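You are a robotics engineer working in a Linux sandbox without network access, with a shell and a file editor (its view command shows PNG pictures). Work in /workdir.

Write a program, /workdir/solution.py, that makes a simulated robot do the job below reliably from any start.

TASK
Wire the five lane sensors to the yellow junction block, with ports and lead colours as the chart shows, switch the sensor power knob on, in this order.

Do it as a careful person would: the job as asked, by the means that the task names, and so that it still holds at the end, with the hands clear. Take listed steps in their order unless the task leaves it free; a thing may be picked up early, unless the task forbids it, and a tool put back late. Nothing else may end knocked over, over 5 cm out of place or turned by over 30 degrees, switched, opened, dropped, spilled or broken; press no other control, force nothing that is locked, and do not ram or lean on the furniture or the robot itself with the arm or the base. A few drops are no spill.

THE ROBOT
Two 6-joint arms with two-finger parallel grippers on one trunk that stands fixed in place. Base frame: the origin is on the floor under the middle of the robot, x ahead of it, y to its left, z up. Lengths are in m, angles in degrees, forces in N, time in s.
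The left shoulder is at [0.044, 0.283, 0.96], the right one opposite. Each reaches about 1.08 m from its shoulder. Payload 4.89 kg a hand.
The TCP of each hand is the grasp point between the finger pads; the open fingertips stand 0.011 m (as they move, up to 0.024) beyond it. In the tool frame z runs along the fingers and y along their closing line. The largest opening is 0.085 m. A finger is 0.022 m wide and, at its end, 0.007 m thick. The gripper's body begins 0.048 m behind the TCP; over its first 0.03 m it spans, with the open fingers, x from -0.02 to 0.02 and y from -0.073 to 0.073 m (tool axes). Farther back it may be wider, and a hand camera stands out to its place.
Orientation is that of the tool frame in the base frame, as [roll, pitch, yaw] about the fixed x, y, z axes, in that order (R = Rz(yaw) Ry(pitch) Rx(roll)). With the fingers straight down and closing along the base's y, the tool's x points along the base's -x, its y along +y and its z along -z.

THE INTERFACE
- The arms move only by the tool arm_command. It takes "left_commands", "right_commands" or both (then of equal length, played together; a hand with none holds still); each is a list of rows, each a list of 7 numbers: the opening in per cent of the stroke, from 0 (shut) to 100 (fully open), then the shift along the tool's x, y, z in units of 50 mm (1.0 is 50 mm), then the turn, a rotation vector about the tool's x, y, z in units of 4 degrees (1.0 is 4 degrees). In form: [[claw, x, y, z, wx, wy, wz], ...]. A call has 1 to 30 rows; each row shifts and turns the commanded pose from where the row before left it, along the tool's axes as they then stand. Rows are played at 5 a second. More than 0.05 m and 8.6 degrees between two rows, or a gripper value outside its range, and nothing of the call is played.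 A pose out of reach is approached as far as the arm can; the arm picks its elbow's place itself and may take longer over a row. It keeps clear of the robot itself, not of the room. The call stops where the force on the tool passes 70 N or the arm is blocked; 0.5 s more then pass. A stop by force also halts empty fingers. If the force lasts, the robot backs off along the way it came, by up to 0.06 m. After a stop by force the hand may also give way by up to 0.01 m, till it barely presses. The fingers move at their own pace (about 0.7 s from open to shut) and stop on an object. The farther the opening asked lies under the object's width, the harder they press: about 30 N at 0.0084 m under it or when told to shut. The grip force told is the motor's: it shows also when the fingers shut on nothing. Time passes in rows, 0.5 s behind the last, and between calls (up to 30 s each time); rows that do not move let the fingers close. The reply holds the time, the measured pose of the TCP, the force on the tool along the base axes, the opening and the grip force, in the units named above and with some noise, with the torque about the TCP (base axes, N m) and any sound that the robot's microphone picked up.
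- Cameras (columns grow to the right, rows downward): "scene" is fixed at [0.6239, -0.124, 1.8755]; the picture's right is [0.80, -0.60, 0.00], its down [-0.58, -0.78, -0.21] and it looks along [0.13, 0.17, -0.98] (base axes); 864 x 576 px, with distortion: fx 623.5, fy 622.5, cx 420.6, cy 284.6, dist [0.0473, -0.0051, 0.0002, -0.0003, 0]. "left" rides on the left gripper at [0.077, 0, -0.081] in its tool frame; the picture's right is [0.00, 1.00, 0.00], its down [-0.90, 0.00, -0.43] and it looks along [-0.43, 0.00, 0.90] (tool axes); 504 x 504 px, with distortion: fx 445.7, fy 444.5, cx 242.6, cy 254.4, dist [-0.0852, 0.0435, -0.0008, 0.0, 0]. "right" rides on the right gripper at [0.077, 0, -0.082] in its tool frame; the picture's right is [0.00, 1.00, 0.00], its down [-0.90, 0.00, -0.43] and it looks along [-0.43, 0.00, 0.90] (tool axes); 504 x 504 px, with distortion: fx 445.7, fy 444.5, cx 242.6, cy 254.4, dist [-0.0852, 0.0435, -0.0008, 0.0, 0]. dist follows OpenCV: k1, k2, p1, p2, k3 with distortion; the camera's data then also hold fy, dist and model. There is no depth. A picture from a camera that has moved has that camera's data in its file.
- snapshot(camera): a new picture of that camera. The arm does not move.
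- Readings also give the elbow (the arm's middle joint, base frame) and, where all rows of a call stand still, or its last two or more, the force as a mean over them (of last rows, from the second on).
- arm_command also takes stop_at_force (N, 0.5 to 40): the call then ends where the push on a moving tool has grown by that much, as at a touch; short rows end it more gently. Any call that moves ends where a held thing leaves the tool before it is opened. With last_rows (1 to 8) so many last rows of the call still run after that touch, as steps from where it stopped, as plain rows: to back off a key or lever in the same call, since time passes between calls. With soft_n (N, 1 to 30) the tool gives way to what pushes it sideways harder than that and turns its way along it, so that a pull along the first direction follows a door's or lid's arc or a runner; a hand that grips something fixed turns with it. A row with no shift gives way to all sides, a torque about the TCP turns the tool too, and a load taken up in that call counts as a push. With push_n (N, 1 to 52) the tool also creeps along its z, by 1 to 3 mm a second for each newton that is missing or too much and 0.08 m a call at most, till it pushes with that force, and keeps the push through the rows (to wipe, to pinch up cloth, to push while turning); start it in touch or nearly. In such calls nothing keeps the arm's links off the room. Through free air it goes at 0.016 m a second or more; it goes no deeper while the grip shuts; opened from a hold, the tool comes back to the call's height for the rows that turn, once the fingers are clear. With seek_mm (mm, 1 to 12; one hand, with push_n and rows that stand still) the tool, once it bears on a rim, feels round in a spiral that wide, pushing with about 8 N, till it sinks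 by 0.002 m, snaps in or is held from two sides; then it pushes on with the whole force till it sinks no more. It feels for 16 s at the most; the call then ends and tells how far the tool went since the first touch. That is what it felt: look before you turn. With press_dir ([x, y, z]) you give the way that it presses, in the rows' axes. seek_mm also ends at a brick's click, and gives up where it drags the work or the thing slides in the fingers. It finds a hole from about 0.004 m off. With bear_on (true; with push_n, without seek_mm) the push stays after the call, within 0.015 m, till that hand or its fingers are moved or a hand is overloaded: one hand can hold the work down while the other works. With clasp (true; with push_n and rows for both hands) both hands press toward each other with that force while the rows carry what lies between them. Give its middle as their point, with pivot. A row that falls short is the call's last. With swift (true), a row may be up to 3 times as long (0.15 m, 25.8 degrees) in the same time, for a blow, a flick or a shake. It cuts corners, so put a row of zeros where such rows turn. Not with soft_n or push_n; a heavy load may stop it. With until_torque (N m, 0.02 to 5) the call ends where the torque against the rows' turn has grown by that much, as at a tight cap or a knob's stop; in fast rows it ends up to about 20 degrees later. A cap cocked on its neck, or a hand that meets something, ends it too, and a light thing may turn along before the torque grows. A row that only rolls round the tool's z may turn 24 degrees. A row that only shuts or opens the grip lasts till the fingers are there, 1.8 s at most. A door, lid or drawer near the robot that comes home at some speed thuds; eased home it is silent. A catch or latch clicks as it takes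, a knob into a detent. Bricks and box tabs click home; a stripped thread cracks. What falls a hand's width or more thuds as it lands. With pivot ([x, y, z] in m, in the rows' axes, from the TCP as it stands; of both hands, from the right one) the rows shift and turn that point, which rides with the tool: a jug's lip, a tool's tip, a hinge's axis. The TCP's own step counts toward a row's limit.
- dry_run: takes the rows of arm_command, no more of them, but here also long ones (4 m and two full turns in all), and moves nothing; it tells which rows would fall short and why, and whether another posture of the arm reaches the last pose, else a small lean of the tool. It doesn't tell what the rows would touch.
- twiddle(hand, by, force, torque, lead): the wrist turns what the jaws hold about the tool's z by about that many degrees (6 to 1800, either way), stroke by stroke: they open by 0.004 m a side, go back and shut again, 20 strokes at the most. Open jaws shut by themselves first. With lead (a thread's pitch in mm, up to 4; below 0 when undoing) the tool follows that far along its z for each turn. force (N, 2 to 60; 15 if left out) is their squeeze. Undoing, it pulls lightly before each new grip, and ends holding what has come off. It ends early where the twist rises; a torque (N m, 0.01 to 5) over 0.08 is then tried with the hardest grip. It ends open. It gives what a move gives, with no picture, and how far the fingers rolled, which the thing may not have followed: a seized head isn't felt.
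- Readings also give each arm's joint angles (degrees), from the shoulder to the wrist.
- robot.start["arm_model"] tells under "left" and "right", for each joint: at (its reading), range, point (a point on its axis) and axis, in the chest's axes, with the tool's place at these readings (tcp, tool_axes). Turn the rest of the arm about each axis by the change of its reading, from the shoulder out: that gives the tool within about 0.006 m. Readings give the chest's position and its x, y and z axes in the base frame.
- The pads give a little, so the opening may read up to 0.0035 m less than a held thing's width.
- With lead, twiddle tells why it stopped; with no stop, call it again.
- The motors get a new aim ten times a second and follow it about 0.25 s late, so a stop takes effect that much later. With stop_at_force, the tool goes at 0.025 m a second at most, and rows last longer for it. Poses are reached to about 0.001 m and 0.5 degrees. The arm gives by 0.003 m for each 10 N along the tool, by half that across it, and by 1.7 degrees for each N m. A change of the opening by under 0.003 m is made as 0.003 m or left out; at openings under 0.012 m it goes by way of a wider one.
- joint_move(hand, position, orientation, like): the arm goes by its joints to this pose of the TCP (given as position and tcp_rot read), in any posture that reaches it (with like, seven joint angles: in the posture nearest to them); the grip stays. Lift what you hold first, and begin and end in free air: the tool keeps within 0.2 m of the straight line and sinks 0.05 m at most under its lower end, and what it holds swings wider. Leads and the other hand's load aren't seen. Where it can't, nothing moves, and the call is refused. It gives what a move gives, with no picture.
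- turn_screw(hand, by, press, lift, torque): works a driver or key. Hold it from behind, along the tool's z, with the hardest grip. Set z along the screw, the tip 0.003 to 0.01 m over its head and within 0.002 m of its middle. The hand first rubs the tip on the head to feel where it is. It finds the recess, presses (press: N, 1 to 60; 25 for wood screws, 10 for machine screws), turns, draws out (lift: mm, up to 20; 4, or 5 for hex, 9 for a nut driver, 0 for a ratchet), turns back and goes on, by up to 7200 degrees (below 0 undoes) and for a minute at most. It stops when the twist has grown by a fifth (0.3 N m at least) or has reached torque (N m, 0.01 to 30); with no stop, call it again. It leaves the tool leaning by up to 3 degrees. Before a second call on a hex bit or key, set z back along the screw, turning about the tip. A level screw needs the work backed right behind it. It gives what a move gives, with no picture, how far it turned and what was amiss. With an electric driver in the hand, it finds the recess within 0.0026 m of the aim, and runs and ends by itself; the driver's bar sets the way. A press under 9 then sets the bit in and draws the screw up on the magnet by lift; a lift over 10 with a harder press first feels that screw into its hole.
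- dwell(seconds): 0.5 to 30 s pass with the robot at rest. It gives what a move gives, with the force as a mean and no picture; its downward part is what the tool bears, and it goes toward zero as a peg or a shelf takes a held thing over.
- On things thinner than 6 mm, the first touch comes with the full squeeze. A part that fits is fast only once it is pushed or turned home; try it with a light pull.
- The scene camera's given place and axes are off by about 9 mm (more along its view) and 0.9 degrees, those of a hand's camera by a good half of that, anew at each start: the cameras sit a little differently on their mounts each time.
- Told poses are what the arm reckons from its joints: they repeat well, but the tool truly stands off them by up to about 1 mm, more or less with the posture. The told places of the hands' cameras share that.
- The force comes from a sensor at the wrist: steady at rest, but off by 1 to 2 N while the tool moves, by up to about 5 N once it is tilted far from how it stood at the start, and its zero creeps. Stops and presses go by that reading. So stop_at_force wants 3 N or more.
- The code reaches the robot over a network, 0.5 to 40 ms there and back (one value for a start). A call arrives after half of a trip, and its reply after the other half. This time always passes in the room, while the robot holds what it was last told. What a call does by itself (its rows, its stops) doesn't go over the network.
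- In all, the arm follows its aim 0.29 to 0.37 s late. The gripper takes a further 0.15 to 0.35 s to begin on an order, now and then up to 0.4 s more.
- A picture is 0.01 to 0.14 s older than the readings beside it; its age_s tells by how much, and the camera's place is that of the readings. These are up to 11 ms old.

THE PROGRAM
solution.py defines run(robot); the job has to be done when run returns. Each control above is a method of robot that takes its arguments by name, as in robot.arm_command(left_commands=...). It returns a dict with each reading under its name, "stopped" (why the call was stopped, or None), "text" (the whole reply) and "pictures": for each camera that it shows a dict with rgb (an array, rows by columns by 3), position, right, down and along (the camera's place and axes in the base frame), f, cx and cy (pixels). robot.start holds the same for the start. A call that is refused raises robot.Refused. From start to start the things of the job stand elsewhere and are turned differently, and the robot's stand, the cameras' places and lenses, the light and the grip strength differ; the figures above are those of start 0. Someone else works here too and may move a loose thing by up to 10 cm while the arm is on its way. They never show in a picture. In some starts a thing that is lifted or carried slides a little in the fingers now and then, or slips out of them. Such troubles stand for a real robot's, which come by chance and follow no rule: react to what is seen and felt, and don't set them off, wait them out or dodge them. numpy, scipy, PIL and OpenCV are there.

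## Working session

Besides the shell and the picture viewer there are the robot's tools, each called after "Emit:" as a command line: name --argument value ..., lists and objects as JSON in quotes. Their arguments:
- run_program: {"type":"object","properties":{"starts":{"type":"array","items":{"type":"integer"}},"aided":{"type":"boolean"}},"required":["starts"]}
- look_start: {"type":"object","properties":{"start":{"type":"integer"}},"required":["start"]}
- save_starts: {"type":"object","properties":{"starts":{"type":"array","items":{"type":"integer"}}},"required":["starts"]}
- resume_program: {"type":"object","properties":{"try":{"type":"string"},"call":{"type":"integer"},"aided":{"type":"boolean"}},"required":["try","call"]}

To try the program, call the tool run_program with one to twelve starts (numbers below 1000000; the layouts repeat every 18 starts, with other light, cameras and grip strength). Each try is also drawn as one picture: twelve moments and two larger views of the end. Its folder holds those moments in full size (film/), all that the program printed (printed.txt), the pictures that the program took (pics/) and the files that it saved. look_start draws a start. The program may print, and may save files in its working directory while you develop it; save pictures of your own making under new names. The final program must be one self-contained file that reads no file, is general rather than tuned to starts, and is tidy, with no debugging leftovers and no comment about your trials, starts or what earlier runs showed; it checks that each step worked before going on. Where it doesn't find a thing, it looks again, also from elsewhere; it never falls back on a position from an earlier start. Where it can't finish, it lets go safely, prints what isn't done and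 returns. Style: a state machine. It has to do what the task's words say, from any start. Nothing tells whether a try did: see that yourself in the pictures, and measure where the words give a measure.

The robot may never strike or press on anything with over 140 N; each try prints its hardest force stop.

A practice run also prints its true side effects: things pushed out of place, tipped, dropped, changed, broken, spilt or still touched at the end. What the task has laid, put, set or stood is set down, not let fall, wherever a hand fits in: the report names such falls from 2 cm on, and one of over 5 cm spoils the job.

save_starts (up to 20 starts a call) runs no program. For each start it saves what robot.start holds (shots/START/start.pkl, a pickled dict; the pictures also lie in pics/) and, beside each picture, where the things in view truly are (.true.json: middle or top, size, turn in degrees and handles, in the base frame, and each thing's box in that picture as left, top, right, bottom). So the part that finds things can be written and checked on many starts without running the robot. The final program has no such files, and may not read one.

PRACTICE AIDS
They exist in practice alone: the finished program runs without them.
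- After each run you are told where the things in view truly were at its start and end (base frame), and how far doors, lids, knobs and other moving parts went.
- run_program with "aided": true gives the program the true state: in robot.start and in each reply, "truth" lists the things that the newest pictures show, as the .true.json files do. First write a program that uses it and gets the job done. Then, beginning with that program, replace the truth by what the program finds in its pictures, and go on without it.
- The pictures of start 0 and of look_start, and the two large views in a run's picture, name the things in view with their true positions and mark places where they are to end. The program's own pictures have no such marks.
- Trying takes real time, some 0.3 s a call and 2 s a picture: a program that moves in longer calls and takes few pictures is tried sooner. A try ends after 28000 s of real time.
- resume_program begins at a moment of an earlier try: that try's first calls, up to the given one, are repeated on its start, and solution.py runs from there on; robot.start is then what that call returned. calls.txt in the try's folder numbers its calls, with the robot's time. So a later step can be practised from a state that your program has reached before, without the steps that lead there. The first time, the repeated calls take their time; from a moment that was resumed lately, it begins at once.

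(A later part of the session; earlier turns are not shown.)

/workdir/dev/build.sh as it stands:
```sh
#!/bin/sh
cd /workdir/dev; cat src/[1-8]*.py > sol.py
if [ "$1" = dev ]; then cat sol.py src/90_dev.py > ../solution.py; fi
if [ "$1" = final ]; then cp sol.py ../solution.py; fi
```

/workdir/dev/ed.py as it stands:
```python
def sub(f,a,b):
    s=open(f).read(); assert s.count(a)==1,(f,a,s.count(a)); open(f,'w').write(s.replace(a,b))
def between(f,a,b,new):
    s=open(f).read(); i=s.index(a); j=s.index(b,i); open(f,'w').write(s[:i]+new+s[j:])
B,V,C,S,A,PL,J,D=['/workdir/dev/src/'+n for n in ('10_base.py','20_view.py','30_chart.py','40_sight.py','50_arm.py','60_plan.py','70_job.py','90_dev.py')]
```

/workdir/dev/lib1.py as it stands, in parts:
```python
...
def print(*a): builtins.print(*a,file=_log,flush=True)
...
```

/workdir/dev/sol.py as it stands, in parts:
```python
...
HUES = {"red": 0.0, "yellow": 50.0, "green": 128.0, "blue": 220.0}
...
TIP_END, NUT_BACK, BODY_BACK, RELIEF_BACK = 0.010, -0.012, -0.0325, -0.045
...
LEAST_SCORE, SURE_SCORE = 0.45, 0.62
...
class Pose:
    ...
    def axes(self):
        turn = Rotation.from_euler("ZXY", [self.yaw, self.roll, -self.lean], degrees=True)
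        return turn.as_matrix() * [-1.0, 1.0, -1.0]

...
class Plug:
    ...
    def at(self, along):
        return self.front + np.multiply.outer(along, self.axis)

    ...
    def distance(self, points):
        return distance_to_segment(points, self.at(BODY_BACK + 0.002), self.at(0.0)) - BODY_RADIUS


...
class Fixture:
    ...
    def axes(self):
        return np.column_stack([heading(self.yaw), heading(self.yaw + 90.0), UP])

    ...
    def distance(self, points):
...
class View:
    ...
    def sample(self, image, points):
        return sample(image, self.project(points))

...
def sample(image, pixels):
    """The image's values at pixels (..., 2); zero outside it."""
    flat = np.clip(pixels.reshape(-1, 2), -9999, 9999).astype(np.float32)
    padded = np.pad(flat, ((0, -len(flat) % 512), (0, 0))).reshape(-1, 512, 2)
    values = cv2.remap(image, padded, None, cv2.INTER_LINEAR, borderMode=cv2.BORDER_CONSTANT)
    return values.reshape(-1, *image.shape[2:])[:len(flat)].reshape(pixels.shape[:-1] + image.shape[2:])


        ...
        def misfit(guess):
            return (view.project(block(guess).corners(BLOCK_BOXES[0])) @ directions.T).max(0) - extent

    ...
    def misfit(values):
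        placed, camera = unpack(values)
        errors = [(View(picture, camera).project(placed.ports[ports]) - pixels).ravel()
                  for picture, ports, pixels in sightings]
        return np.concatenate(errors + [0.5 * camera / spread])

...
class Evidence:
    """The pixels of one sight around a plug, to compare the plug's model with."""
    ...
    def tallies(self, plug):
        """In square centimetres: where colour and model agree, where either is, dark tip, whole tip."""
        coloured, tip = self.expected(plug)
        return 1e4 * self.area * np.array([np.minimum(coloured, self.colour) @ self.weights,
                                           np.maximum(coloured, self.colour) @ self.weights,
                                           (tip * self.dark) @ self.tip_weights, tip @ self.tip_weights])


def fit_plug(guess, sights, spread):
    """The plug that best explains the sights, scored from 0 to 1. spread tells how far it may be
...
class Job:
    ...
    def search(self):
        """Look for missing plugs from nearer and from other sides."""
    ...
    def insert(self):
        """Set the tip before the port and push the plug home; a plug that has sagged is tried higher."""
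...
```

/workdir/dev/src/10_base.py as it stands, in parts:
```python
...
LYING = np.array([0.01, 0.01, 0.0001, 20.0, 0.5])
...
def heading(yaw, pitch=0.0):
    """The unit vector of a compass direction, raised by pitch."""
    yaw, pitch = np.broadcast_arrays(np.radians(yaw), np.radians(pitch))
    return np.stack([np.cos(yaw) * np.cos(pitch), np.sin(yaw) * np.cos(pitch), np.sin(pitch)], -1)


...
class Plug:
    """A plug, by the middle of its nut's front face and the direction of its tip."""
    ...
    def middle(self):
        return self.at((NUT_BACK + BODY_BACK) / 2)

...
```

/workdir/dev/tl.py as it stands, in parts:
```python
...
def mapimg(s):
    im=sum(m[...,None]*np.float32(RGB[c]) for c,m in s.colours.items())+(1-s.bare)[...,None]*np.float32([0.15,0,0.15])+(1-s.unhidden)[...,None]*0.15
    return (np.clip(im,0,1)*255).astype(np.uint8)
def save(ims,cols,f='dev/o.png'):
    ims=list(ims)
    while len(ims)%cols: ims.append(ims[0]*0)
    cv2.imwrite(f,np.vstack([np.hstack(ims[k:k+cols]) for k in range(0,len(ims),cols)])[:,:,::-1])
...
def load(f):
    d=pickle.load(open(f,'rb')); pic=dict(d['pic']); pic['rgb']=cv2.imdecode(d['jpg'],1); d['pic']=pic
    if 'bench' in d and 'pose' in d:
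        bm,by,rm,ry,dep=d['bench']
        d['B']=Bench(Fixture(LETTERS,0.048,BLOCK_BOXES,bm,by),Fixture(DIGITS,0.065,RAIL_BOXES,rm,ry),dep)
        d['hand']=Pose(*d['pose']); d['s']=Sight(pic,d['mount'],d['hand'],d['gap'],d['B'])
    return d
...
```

View /workdir/dev/o.png

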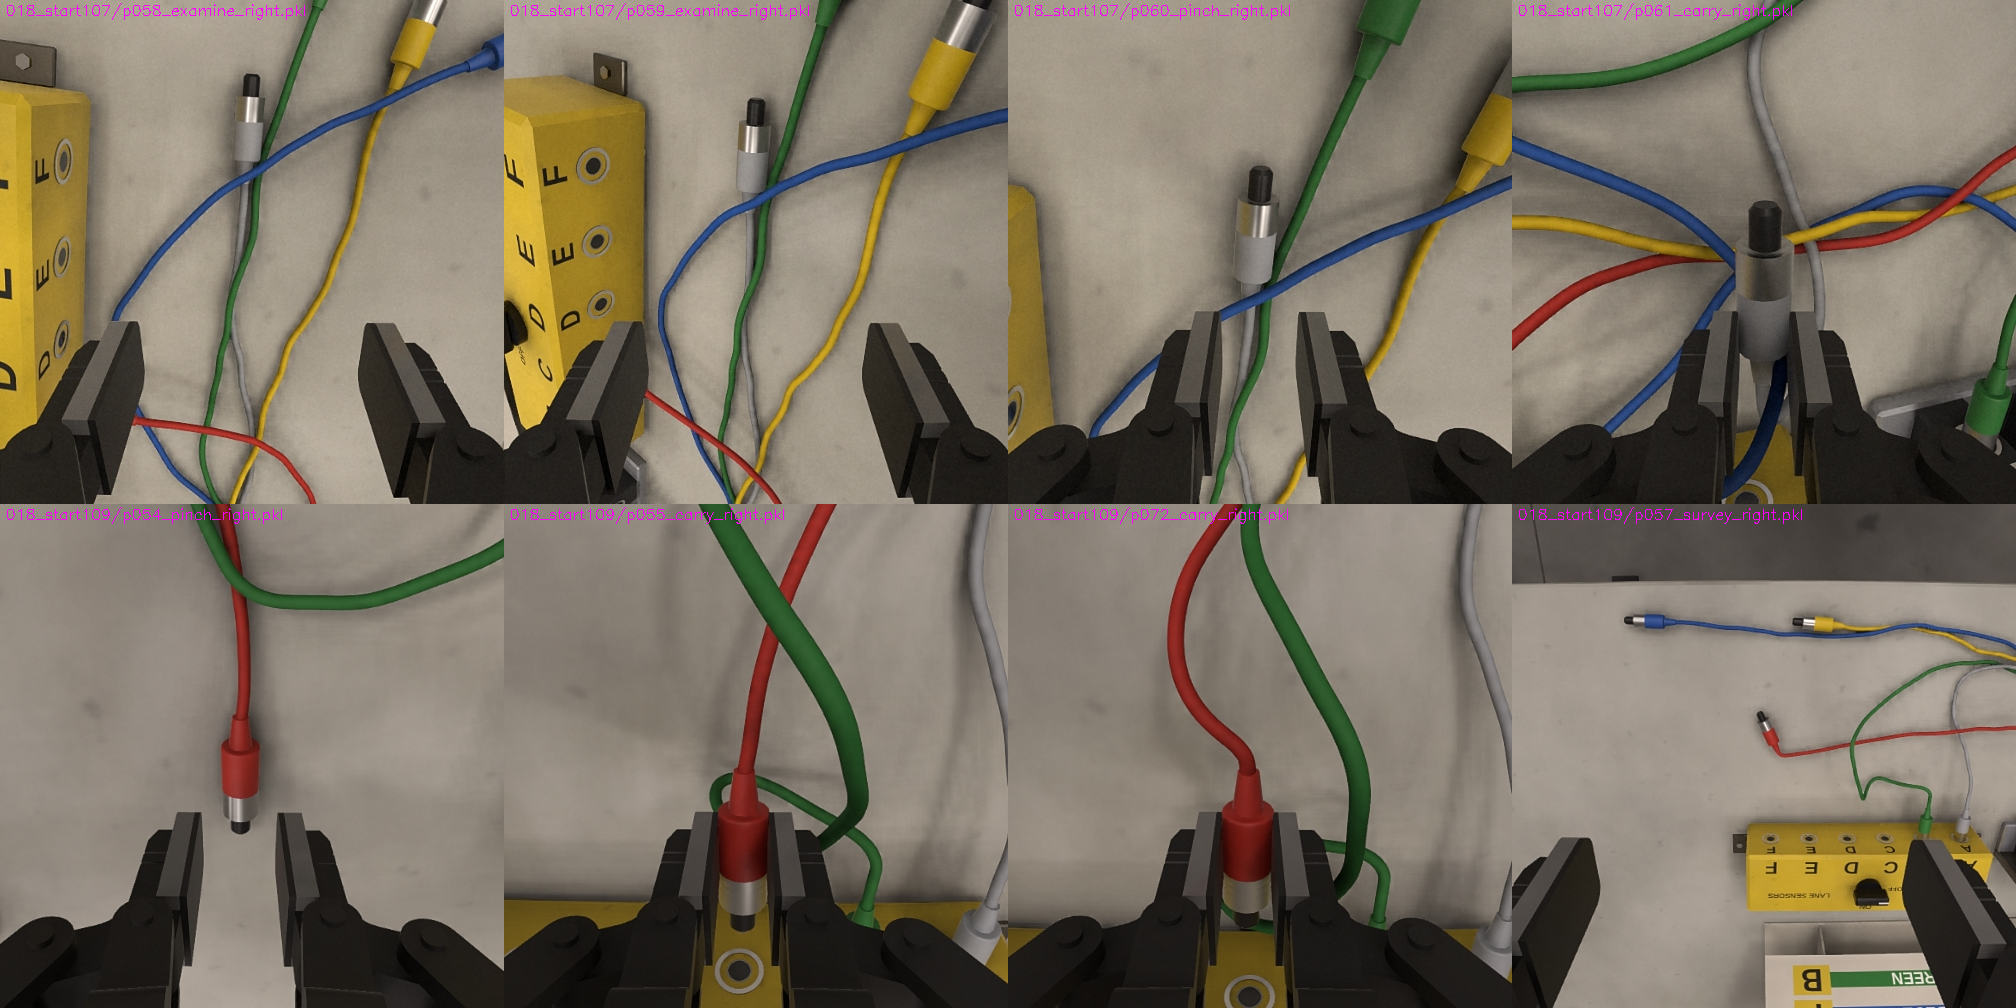

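```bash
cd /workdir && cat > dev/t24.py <<'E'
import sys
from tl import *
ims=[]
for n in (56,57,58,59,60):
    f=glob.glob(f'runs/018_start107/p{n:03d}*')[0]; d=load(f); s=d['s']
    m=np.array([0.7845,-0.209,0.7476])
    if n==56: continue
    im=mapimg(s)
    for yaw in (99,-81):
        w=heading(yaw); p=fit_plug(Plug('grey',m+0.022*w,w),[s],LYING); ev=Evidence(s,p,0.004)
        print(f,yaw,p.middle.round(4),round(p.yaw),round(p.score,2),ev.tallies(p).round(2), round(float(np.sum(ev.misfit(p)**2)),1))
    ims.append(im)
save(ims,4)
E
PYTHONPATH=dev:$PYTHONPATH python dev/t24.py
```

```text
runs/018_start107/p057_survey_right.pkl 99 [ 0.7866 -0.214   0.7476] 99 0.62 [3.18 4.23 0.13 0.57] 57.3
runs/018_start107/p057_survey_right.pkl -81 [ 0.7878 -0.2153  0.7476] -87 0.66 [2.62 3.97 0.41 0.76] 77.9
runs/018_start107/p058_examine_right.pkl 99 [ 0.7848 -0.2111  0.7476] 99 0.75 [3.44 4.13 0.11 0.31] 40.7
runs/018_start107/p058_examine_right.pkl -81 [ 0.7864 -0.2138  0.7476] -83 0.78 [2.93 3.77 0.64 0.82] 52.3
runs/018_start107/p059_examine_right.pkl 99 [ 0.7863 -0.21    0.7476] 104 0.78 [3.42 4.07 0.12 0.29] 40.9
runs/018_start107/p059_examine_right.pkl -81 [ 0.7877 -0.2132  0.7476] -86 0.8 [2.79 3.49 0.59 0.76] 44.2
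runs/018_start107/p060_pinch_right.pkl 99 [ 0.7839 -0.2072  0.7476] 98 0.78 [2.96 3.48 0.05 0.16] 30.6
runs/018_start107/p060_pinch_right.pkl -81 [ 0.7858 -0.2131  0.7476] -82 0.78 [2.31 3.01 0.56 0.68] 46.1
```

View /workdir/dev/o.png

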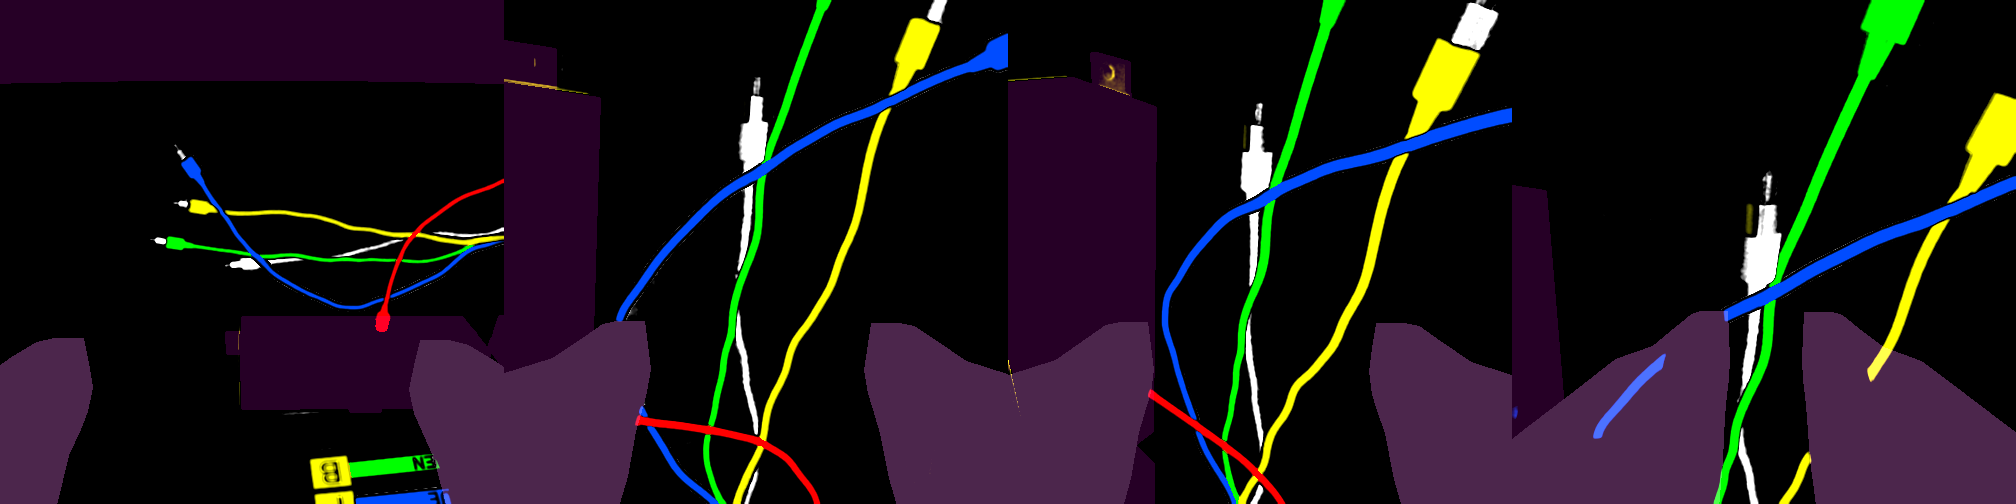

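```bash
cd /workdir && cp dev/sol.py dev/sol_old.py && cat > dev/e4.py <<'E'
import sys; sys.path.insert(0,'dev')
from ed import *
between(S,'''    axes = heading(np.arange(0.0, 360.0, 10.0))
''','''        if plug.score > LEAST_SCORE and plug.distance(middle)''','''    axes = heading(np.arange(0.0, 360.0, 10.0))
    black = sight.dark * sight.bare * (1.0 - sum(sight.colours[other] for other in HUES if other != colour))
    plugs = []
    for middle in middles[:8]:
        if any(plug.distance(middle) < 0.004 for plug in plugs):
            continue
        line = middle + np.array([-0.026, -0.02, -0.014, 0.015, 0.02, 0.025, 0.029])[:, None, None] * axes
        colours, tips = sight.sample(shown, line), sight.sample(black, line[-2:])
        axis = axes[np.argmax(colours[:3].mean(0) - 0.5 * colours[3:].mean(0) + tips.mean(0))]
        fits = [fit_plug(Plug(colour, middle - (NUT_BACK + BODY_BACK) / 2 * way, way), [sight], LYING) for way in (axis, -axis)]
        plug = max(fits, key=lambda fit: fit.score + 0.2 * sight.sample(black, fit.at(np.linspace(0.3, 0.8, 5) * TIP_END)).mean())
''')
E
python dev/e4.py; sh dev/build.sh; cat > dev/t25.py <<'E'
import sys,time
from tl import *
import sol_old
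tot={'old':[0,0,0,0.],'new':[0,0,0,0.]}
for f in sorted(sum((glob.glob(f'runs/{r}/p*_survey_*.pkl')[::3]+glob.glob(f'runs/{r}/p*_examine_*.pkl') for r in sys.argv[2:]),[])):
    d=load(f); s=d['s']
    if abs(d['hand'].roll)>30: continue
    for c in sys.argv[1].split(','):
        T=[np.array(t['centre']) for t in (d['truth'] or []) if t['name']==c+' plug' and t['centre'][2]<0.752]
        if not T: continue
        for k,fn in (('old',sol_old.find_plugs),('new',find_plugs)):
            t0=time.time(); P=fn(s,c); tot[k][3]+=time.time()-t0
            for p in P:
                e=min(((p.at(-0.0175)-t)*1000 for t in T),key=np.linalg.norm)
                if np.linalg.norm(e)<25:
                    tot[k][0]+=1
                    if abs(e@p.axis)>6: tot[k][1]+=1; print(k,f[5:],c,round(p.score,2),e.round(1))
                else: tot[k][2]+=1
print(tot)
E
(PYTHONPATH=dev:$PYTHONPATH python dev/t25.py grey '014_start*' > dev/a.txt &
PYTHONPATH=dev:$PYTHONPATH python dev/t25.py blue,red '014_start4*' > dev/b.txt; wait); tail -40 dev/a.txt; tail dev/b.txt
```

```text
old 014_start37/p051_survey_left.pkl grey 0.81 [ -0.4 -10.7   0.6]
old 014_start37/p063_survey_left.pkl grey 0.78 [ -0.5 -11.4   0.6]
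old 014_start37/p069_survey_left.pkl grey 0.78 [ -0.4 -11.3   0.6]
old 014_start37/p079_survey_left.pkl grey 0.77 [  0.4 -10.6  -0.4]
old 014_start37/p106_survey_left.pkl grey 0.81 [  0.2 -10.2   0.6]
old 014_start37/p112_survey_left.pkl grey 0.8 [ -0.2 -10.8   0.6]
old 014_start45/p045_examine_left.pkl grey 0.86 [  6.5 -10.3  -0.6]
{'old': [94, 7, 20, 30.401140928268433], 'new': [94, 0, 21, 34.84136915206909]}
new 014_start40/p018_examine_left.pkl red 0.53 [ -4.7 -21.4  -0.7]
old 014_start45/p081_survey_right.pkl blue 0.48 [-6.5  3.8 -0.6]
new 014_start45/p081_survey_right.pkl blue 0.48 [-6.5  3.8 -0.6]
old 014_start46/p033_examine_left.pkl blue 0.48 [ -0.8 -20.4  -0.2]
new 014_start46/p033_examine_left.pkl blue 0.48 [ -0.8 -20.4  -0.2]
{'old': [172, 2, 4, 50.17370104789734], 'new': [173, 3, 3, 57.12698841094971]}
```

```bash
cd /workdir && cat > dev/t26.py <<'E'
import glob,re,sys
for f in sorted(glob.glob('runs/01[2-9]*/log.txt')+glob.glob('runs/02*/log.txt')):
    L=open(f).read().split('\n')
    for i,l in enumerate(L):
        if '== INSERT' in l:
            blk=[]
            for m in L[i+1:]:
                if ' == ' in m: break
                g=re.match(r'\d+ +! \w+ ([\d.]+) (\w*) +\(\[ *([\d.-]+) +([\d.-]+) +([\d.-]+) *\].*F (\[.*?\]) gap ([\d.]+) (\w+)',m)
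                if g and g[1]!='2.0': blk.append(g)
            al=re.search(r'along (-[\d.]+)',L[i-1]); al=float(al[1]) if al else -20
            if any(g[2] for g in blk):
                y0,z0=float(blk[0][4]),float(blk[0][5])
                print(f[5:-8],l.split()[3:5],' '.join(f"{g[2][:1] or 'p'}({869.3+al-float(g[3]):.1f},{float(g[4])-y0:.0f},{float(g[5])-z0:.0f}){'*' if g[8]=='snap' else ''}" for g in blk))
E
python dev/t26.py | cut -c1-230
```

```text
012_start13 ['grey', 'A'] p(9.6,0,0) p(9.7,0,-0) r(9.1,0,-2) s(4.6,0,-8) r(2.9,1,-9)
012_start15 ['red', 'C'] p(9.2,0,0) s(3.6,1,0) p(-0.9,1,1)*
012_start15 ['blue', 'F'] p(10.7,0,0) s(2.9,1,2) p(2.9,1,3) r(-1.7,1,2)*
012_start19 ['red', '1'] p(9.8,0,0) s(2.5,-0,-0) p(-1.8,-1,-0)*
012_start23 ['yellow', '2'] p(8.5,0,0) s(5.3,0,-0) p(0.8,0,0)*
012_start24 ['green', 'B'] p(9.0,0,0) s(2.9,0,-3) p(-1.9,0,-2)*
012_start32 ['green', 'B'] p(7.3,0,0) p(3.0,0,0) r(-1.3,-0,-0)*
012_start32 ['blue', 'F'] p(9.1,0,0) s(3.1,0,-2) p(-1.7,1,-2)*
013_start13 ['red', 'C'] p(10.4,0,0) s(4.5,-1,-2) p(0.1,-0,-1)*
013_start19 ['green', '5'] p(9.6,0,0) s(3.4,-2,0) p(-1.5,-2,-0)*
013_start23 ['green', '5'] p(8.8,0,0) s(5.9,0,0) p(1.2,-0,1)*
013_start24 ['blue', 'F'] p(9.7,0,0) s(3.9,0,-2) p(-1.1,1,-2)*
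013_start32 ['grey', 'A'] p(9.2,0,0) s(3.9,0,-2) p(-1.5,1,-1)*
014_start36 ['red', '1'] p(9.6,0,0) s(3.8,2,0) p(-0.9,2,0)*
014_start37 ['green', '5'] p(9.5,0,0) s(3.4,-2,-1) p(-1.5,-2,-1)*
014_start37 ['yellow', '2'] p(8.8,0,0) s(2.6,-3,-0) p(-2.2,-3,-0)*
014_start38 ['red', '1'] p(8.9,0,0) p(2.5,0,0) r(-1.6,0,1)*
014_start40 ['grey', 'A'] p(9.5,0,0) s(3.4,2,0) p(-1.3,2,0)*
014_start40 ['green', 'B'] p(10.6,0,0) s(4.2,2,0) p(-0.6,2,1)*
014_start40 ['red', 'C'] p(10.0,0,0) s(4.0,2,-0) p(-0.8,2,0)*
014_start40 ['yellow', 'E'] p(9.8,0,0) p(9.8,0,0) r(-1.7,2,0)*
014_start42 ['green', '5'] p(10.4,0,0) s(4.3,1,-3) p(-0.3,1,-2)*
014_start42 ['red', '1'] p(8.2,0,0) s(3.8,0,-2) p(3.2,0,-2) r(-3.4,0,-2)*
014_start45 ['yellow', '2'] p(9.3,0,0) s(4.0,1,1) p(3.4,1,1) r(-1.3,1,2)*
014_start45 ['red', '1'] p(9.4,0,0) s(4.1,0,0) p(-0.3,0,0)*
014_start46 ['yellow', '2'] p(10.6,0,0) s(4.4,-0,3) p(-0.3,-0,3)*
014_start46 ['blue', 'F'] p(9.5,0,0) s(3.5,-1,-2) p(-1.3,-0,-2)*
014_start47 ['green', '5'] p(9.7,0,0) s(4.3,-0,-2) p(-0.5,-0,-2)*
014_start77 ['grey', 'A'] p(9.1,0,0) p(9.1,0,0) r(4.3,-0,-4) s(3.4,-1,-4) r(-2.1,-0,-3)*
017_start37 ['grey', '3'] p(8.6,0,0) p(8.3,0,-0) r(1.7,-2,-4) s(-0.2,-2,-4) r(-7.0,-1,-4)*
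017_start37 ['red', '1'] p(8.7,0,0) s(2.9,-2,0) p(-1.9,-3,-0)*
017_start37 ['yellow', '2'] p(8.4,0,0) p(8.3,0,-0) r(7.3,0,-2) s(1.0,-2,-3) r(-5.8,-2,-2)*
018_start101 ['blue', 'F'] p(8.8,0,0) s(2.7,-2,-0) p(-1.8,-2,-0)*
018_start104 ['yellow', 'E'] p(9.9,0,0) s(3.6,2,-0) p(-1.1,2,0)*
018_start105 ['red', '1'] p(8.8,0,0) s(4.6,0,1) p(-0.2,0,1)*
018_start106 ['red', 'C'] p(8.9,0,0) p(0.1,-0,-0) r(-5.0,-0,-2)*
018_start106 ['yellow', 'E'] p(9.6,0,0) s(2.5,0,-3) p(2.5,0,-3) r(-3.9,0,-1)*
018_start106 ['blue', 'F'] p(10.4,0,0) s(2.4,1,-3) p(-1.7,0,-3)*
018_start107 ['grey', 'A'] p(11.0,0,0) s(-4.7,-5,4) p(-6.0,-6,4) r(-2.6,-5,6) s(-1.4,-7,6) r(-0.5,-8,6) p(0.8,0,6) p(-5.9,-0,6) r(-3.5,-0,8) s(-2.1,-6,16) r(-1.9,-6,16)
018_start107 ['blue', 'F'] p(8.8,0,0) s(2.8,-1,-2) p(-2.2,-0,-2)*
018_start109 ['red', 'C'] p(10.9,0,0) s(6.3,-0,-2) p(5.9,0,-3) r(3.9,0,-8) s(3.8,1,-13) r(0.5,2,-16) p(2.7,0,4) p(-2.1,1,1) r(-7.4,1,2) s(-7.4,2,3) r(-9.4,2,1)
```

```bash
cd /workdir && sh dev/build.sh dev
```

```text
(no output)
```

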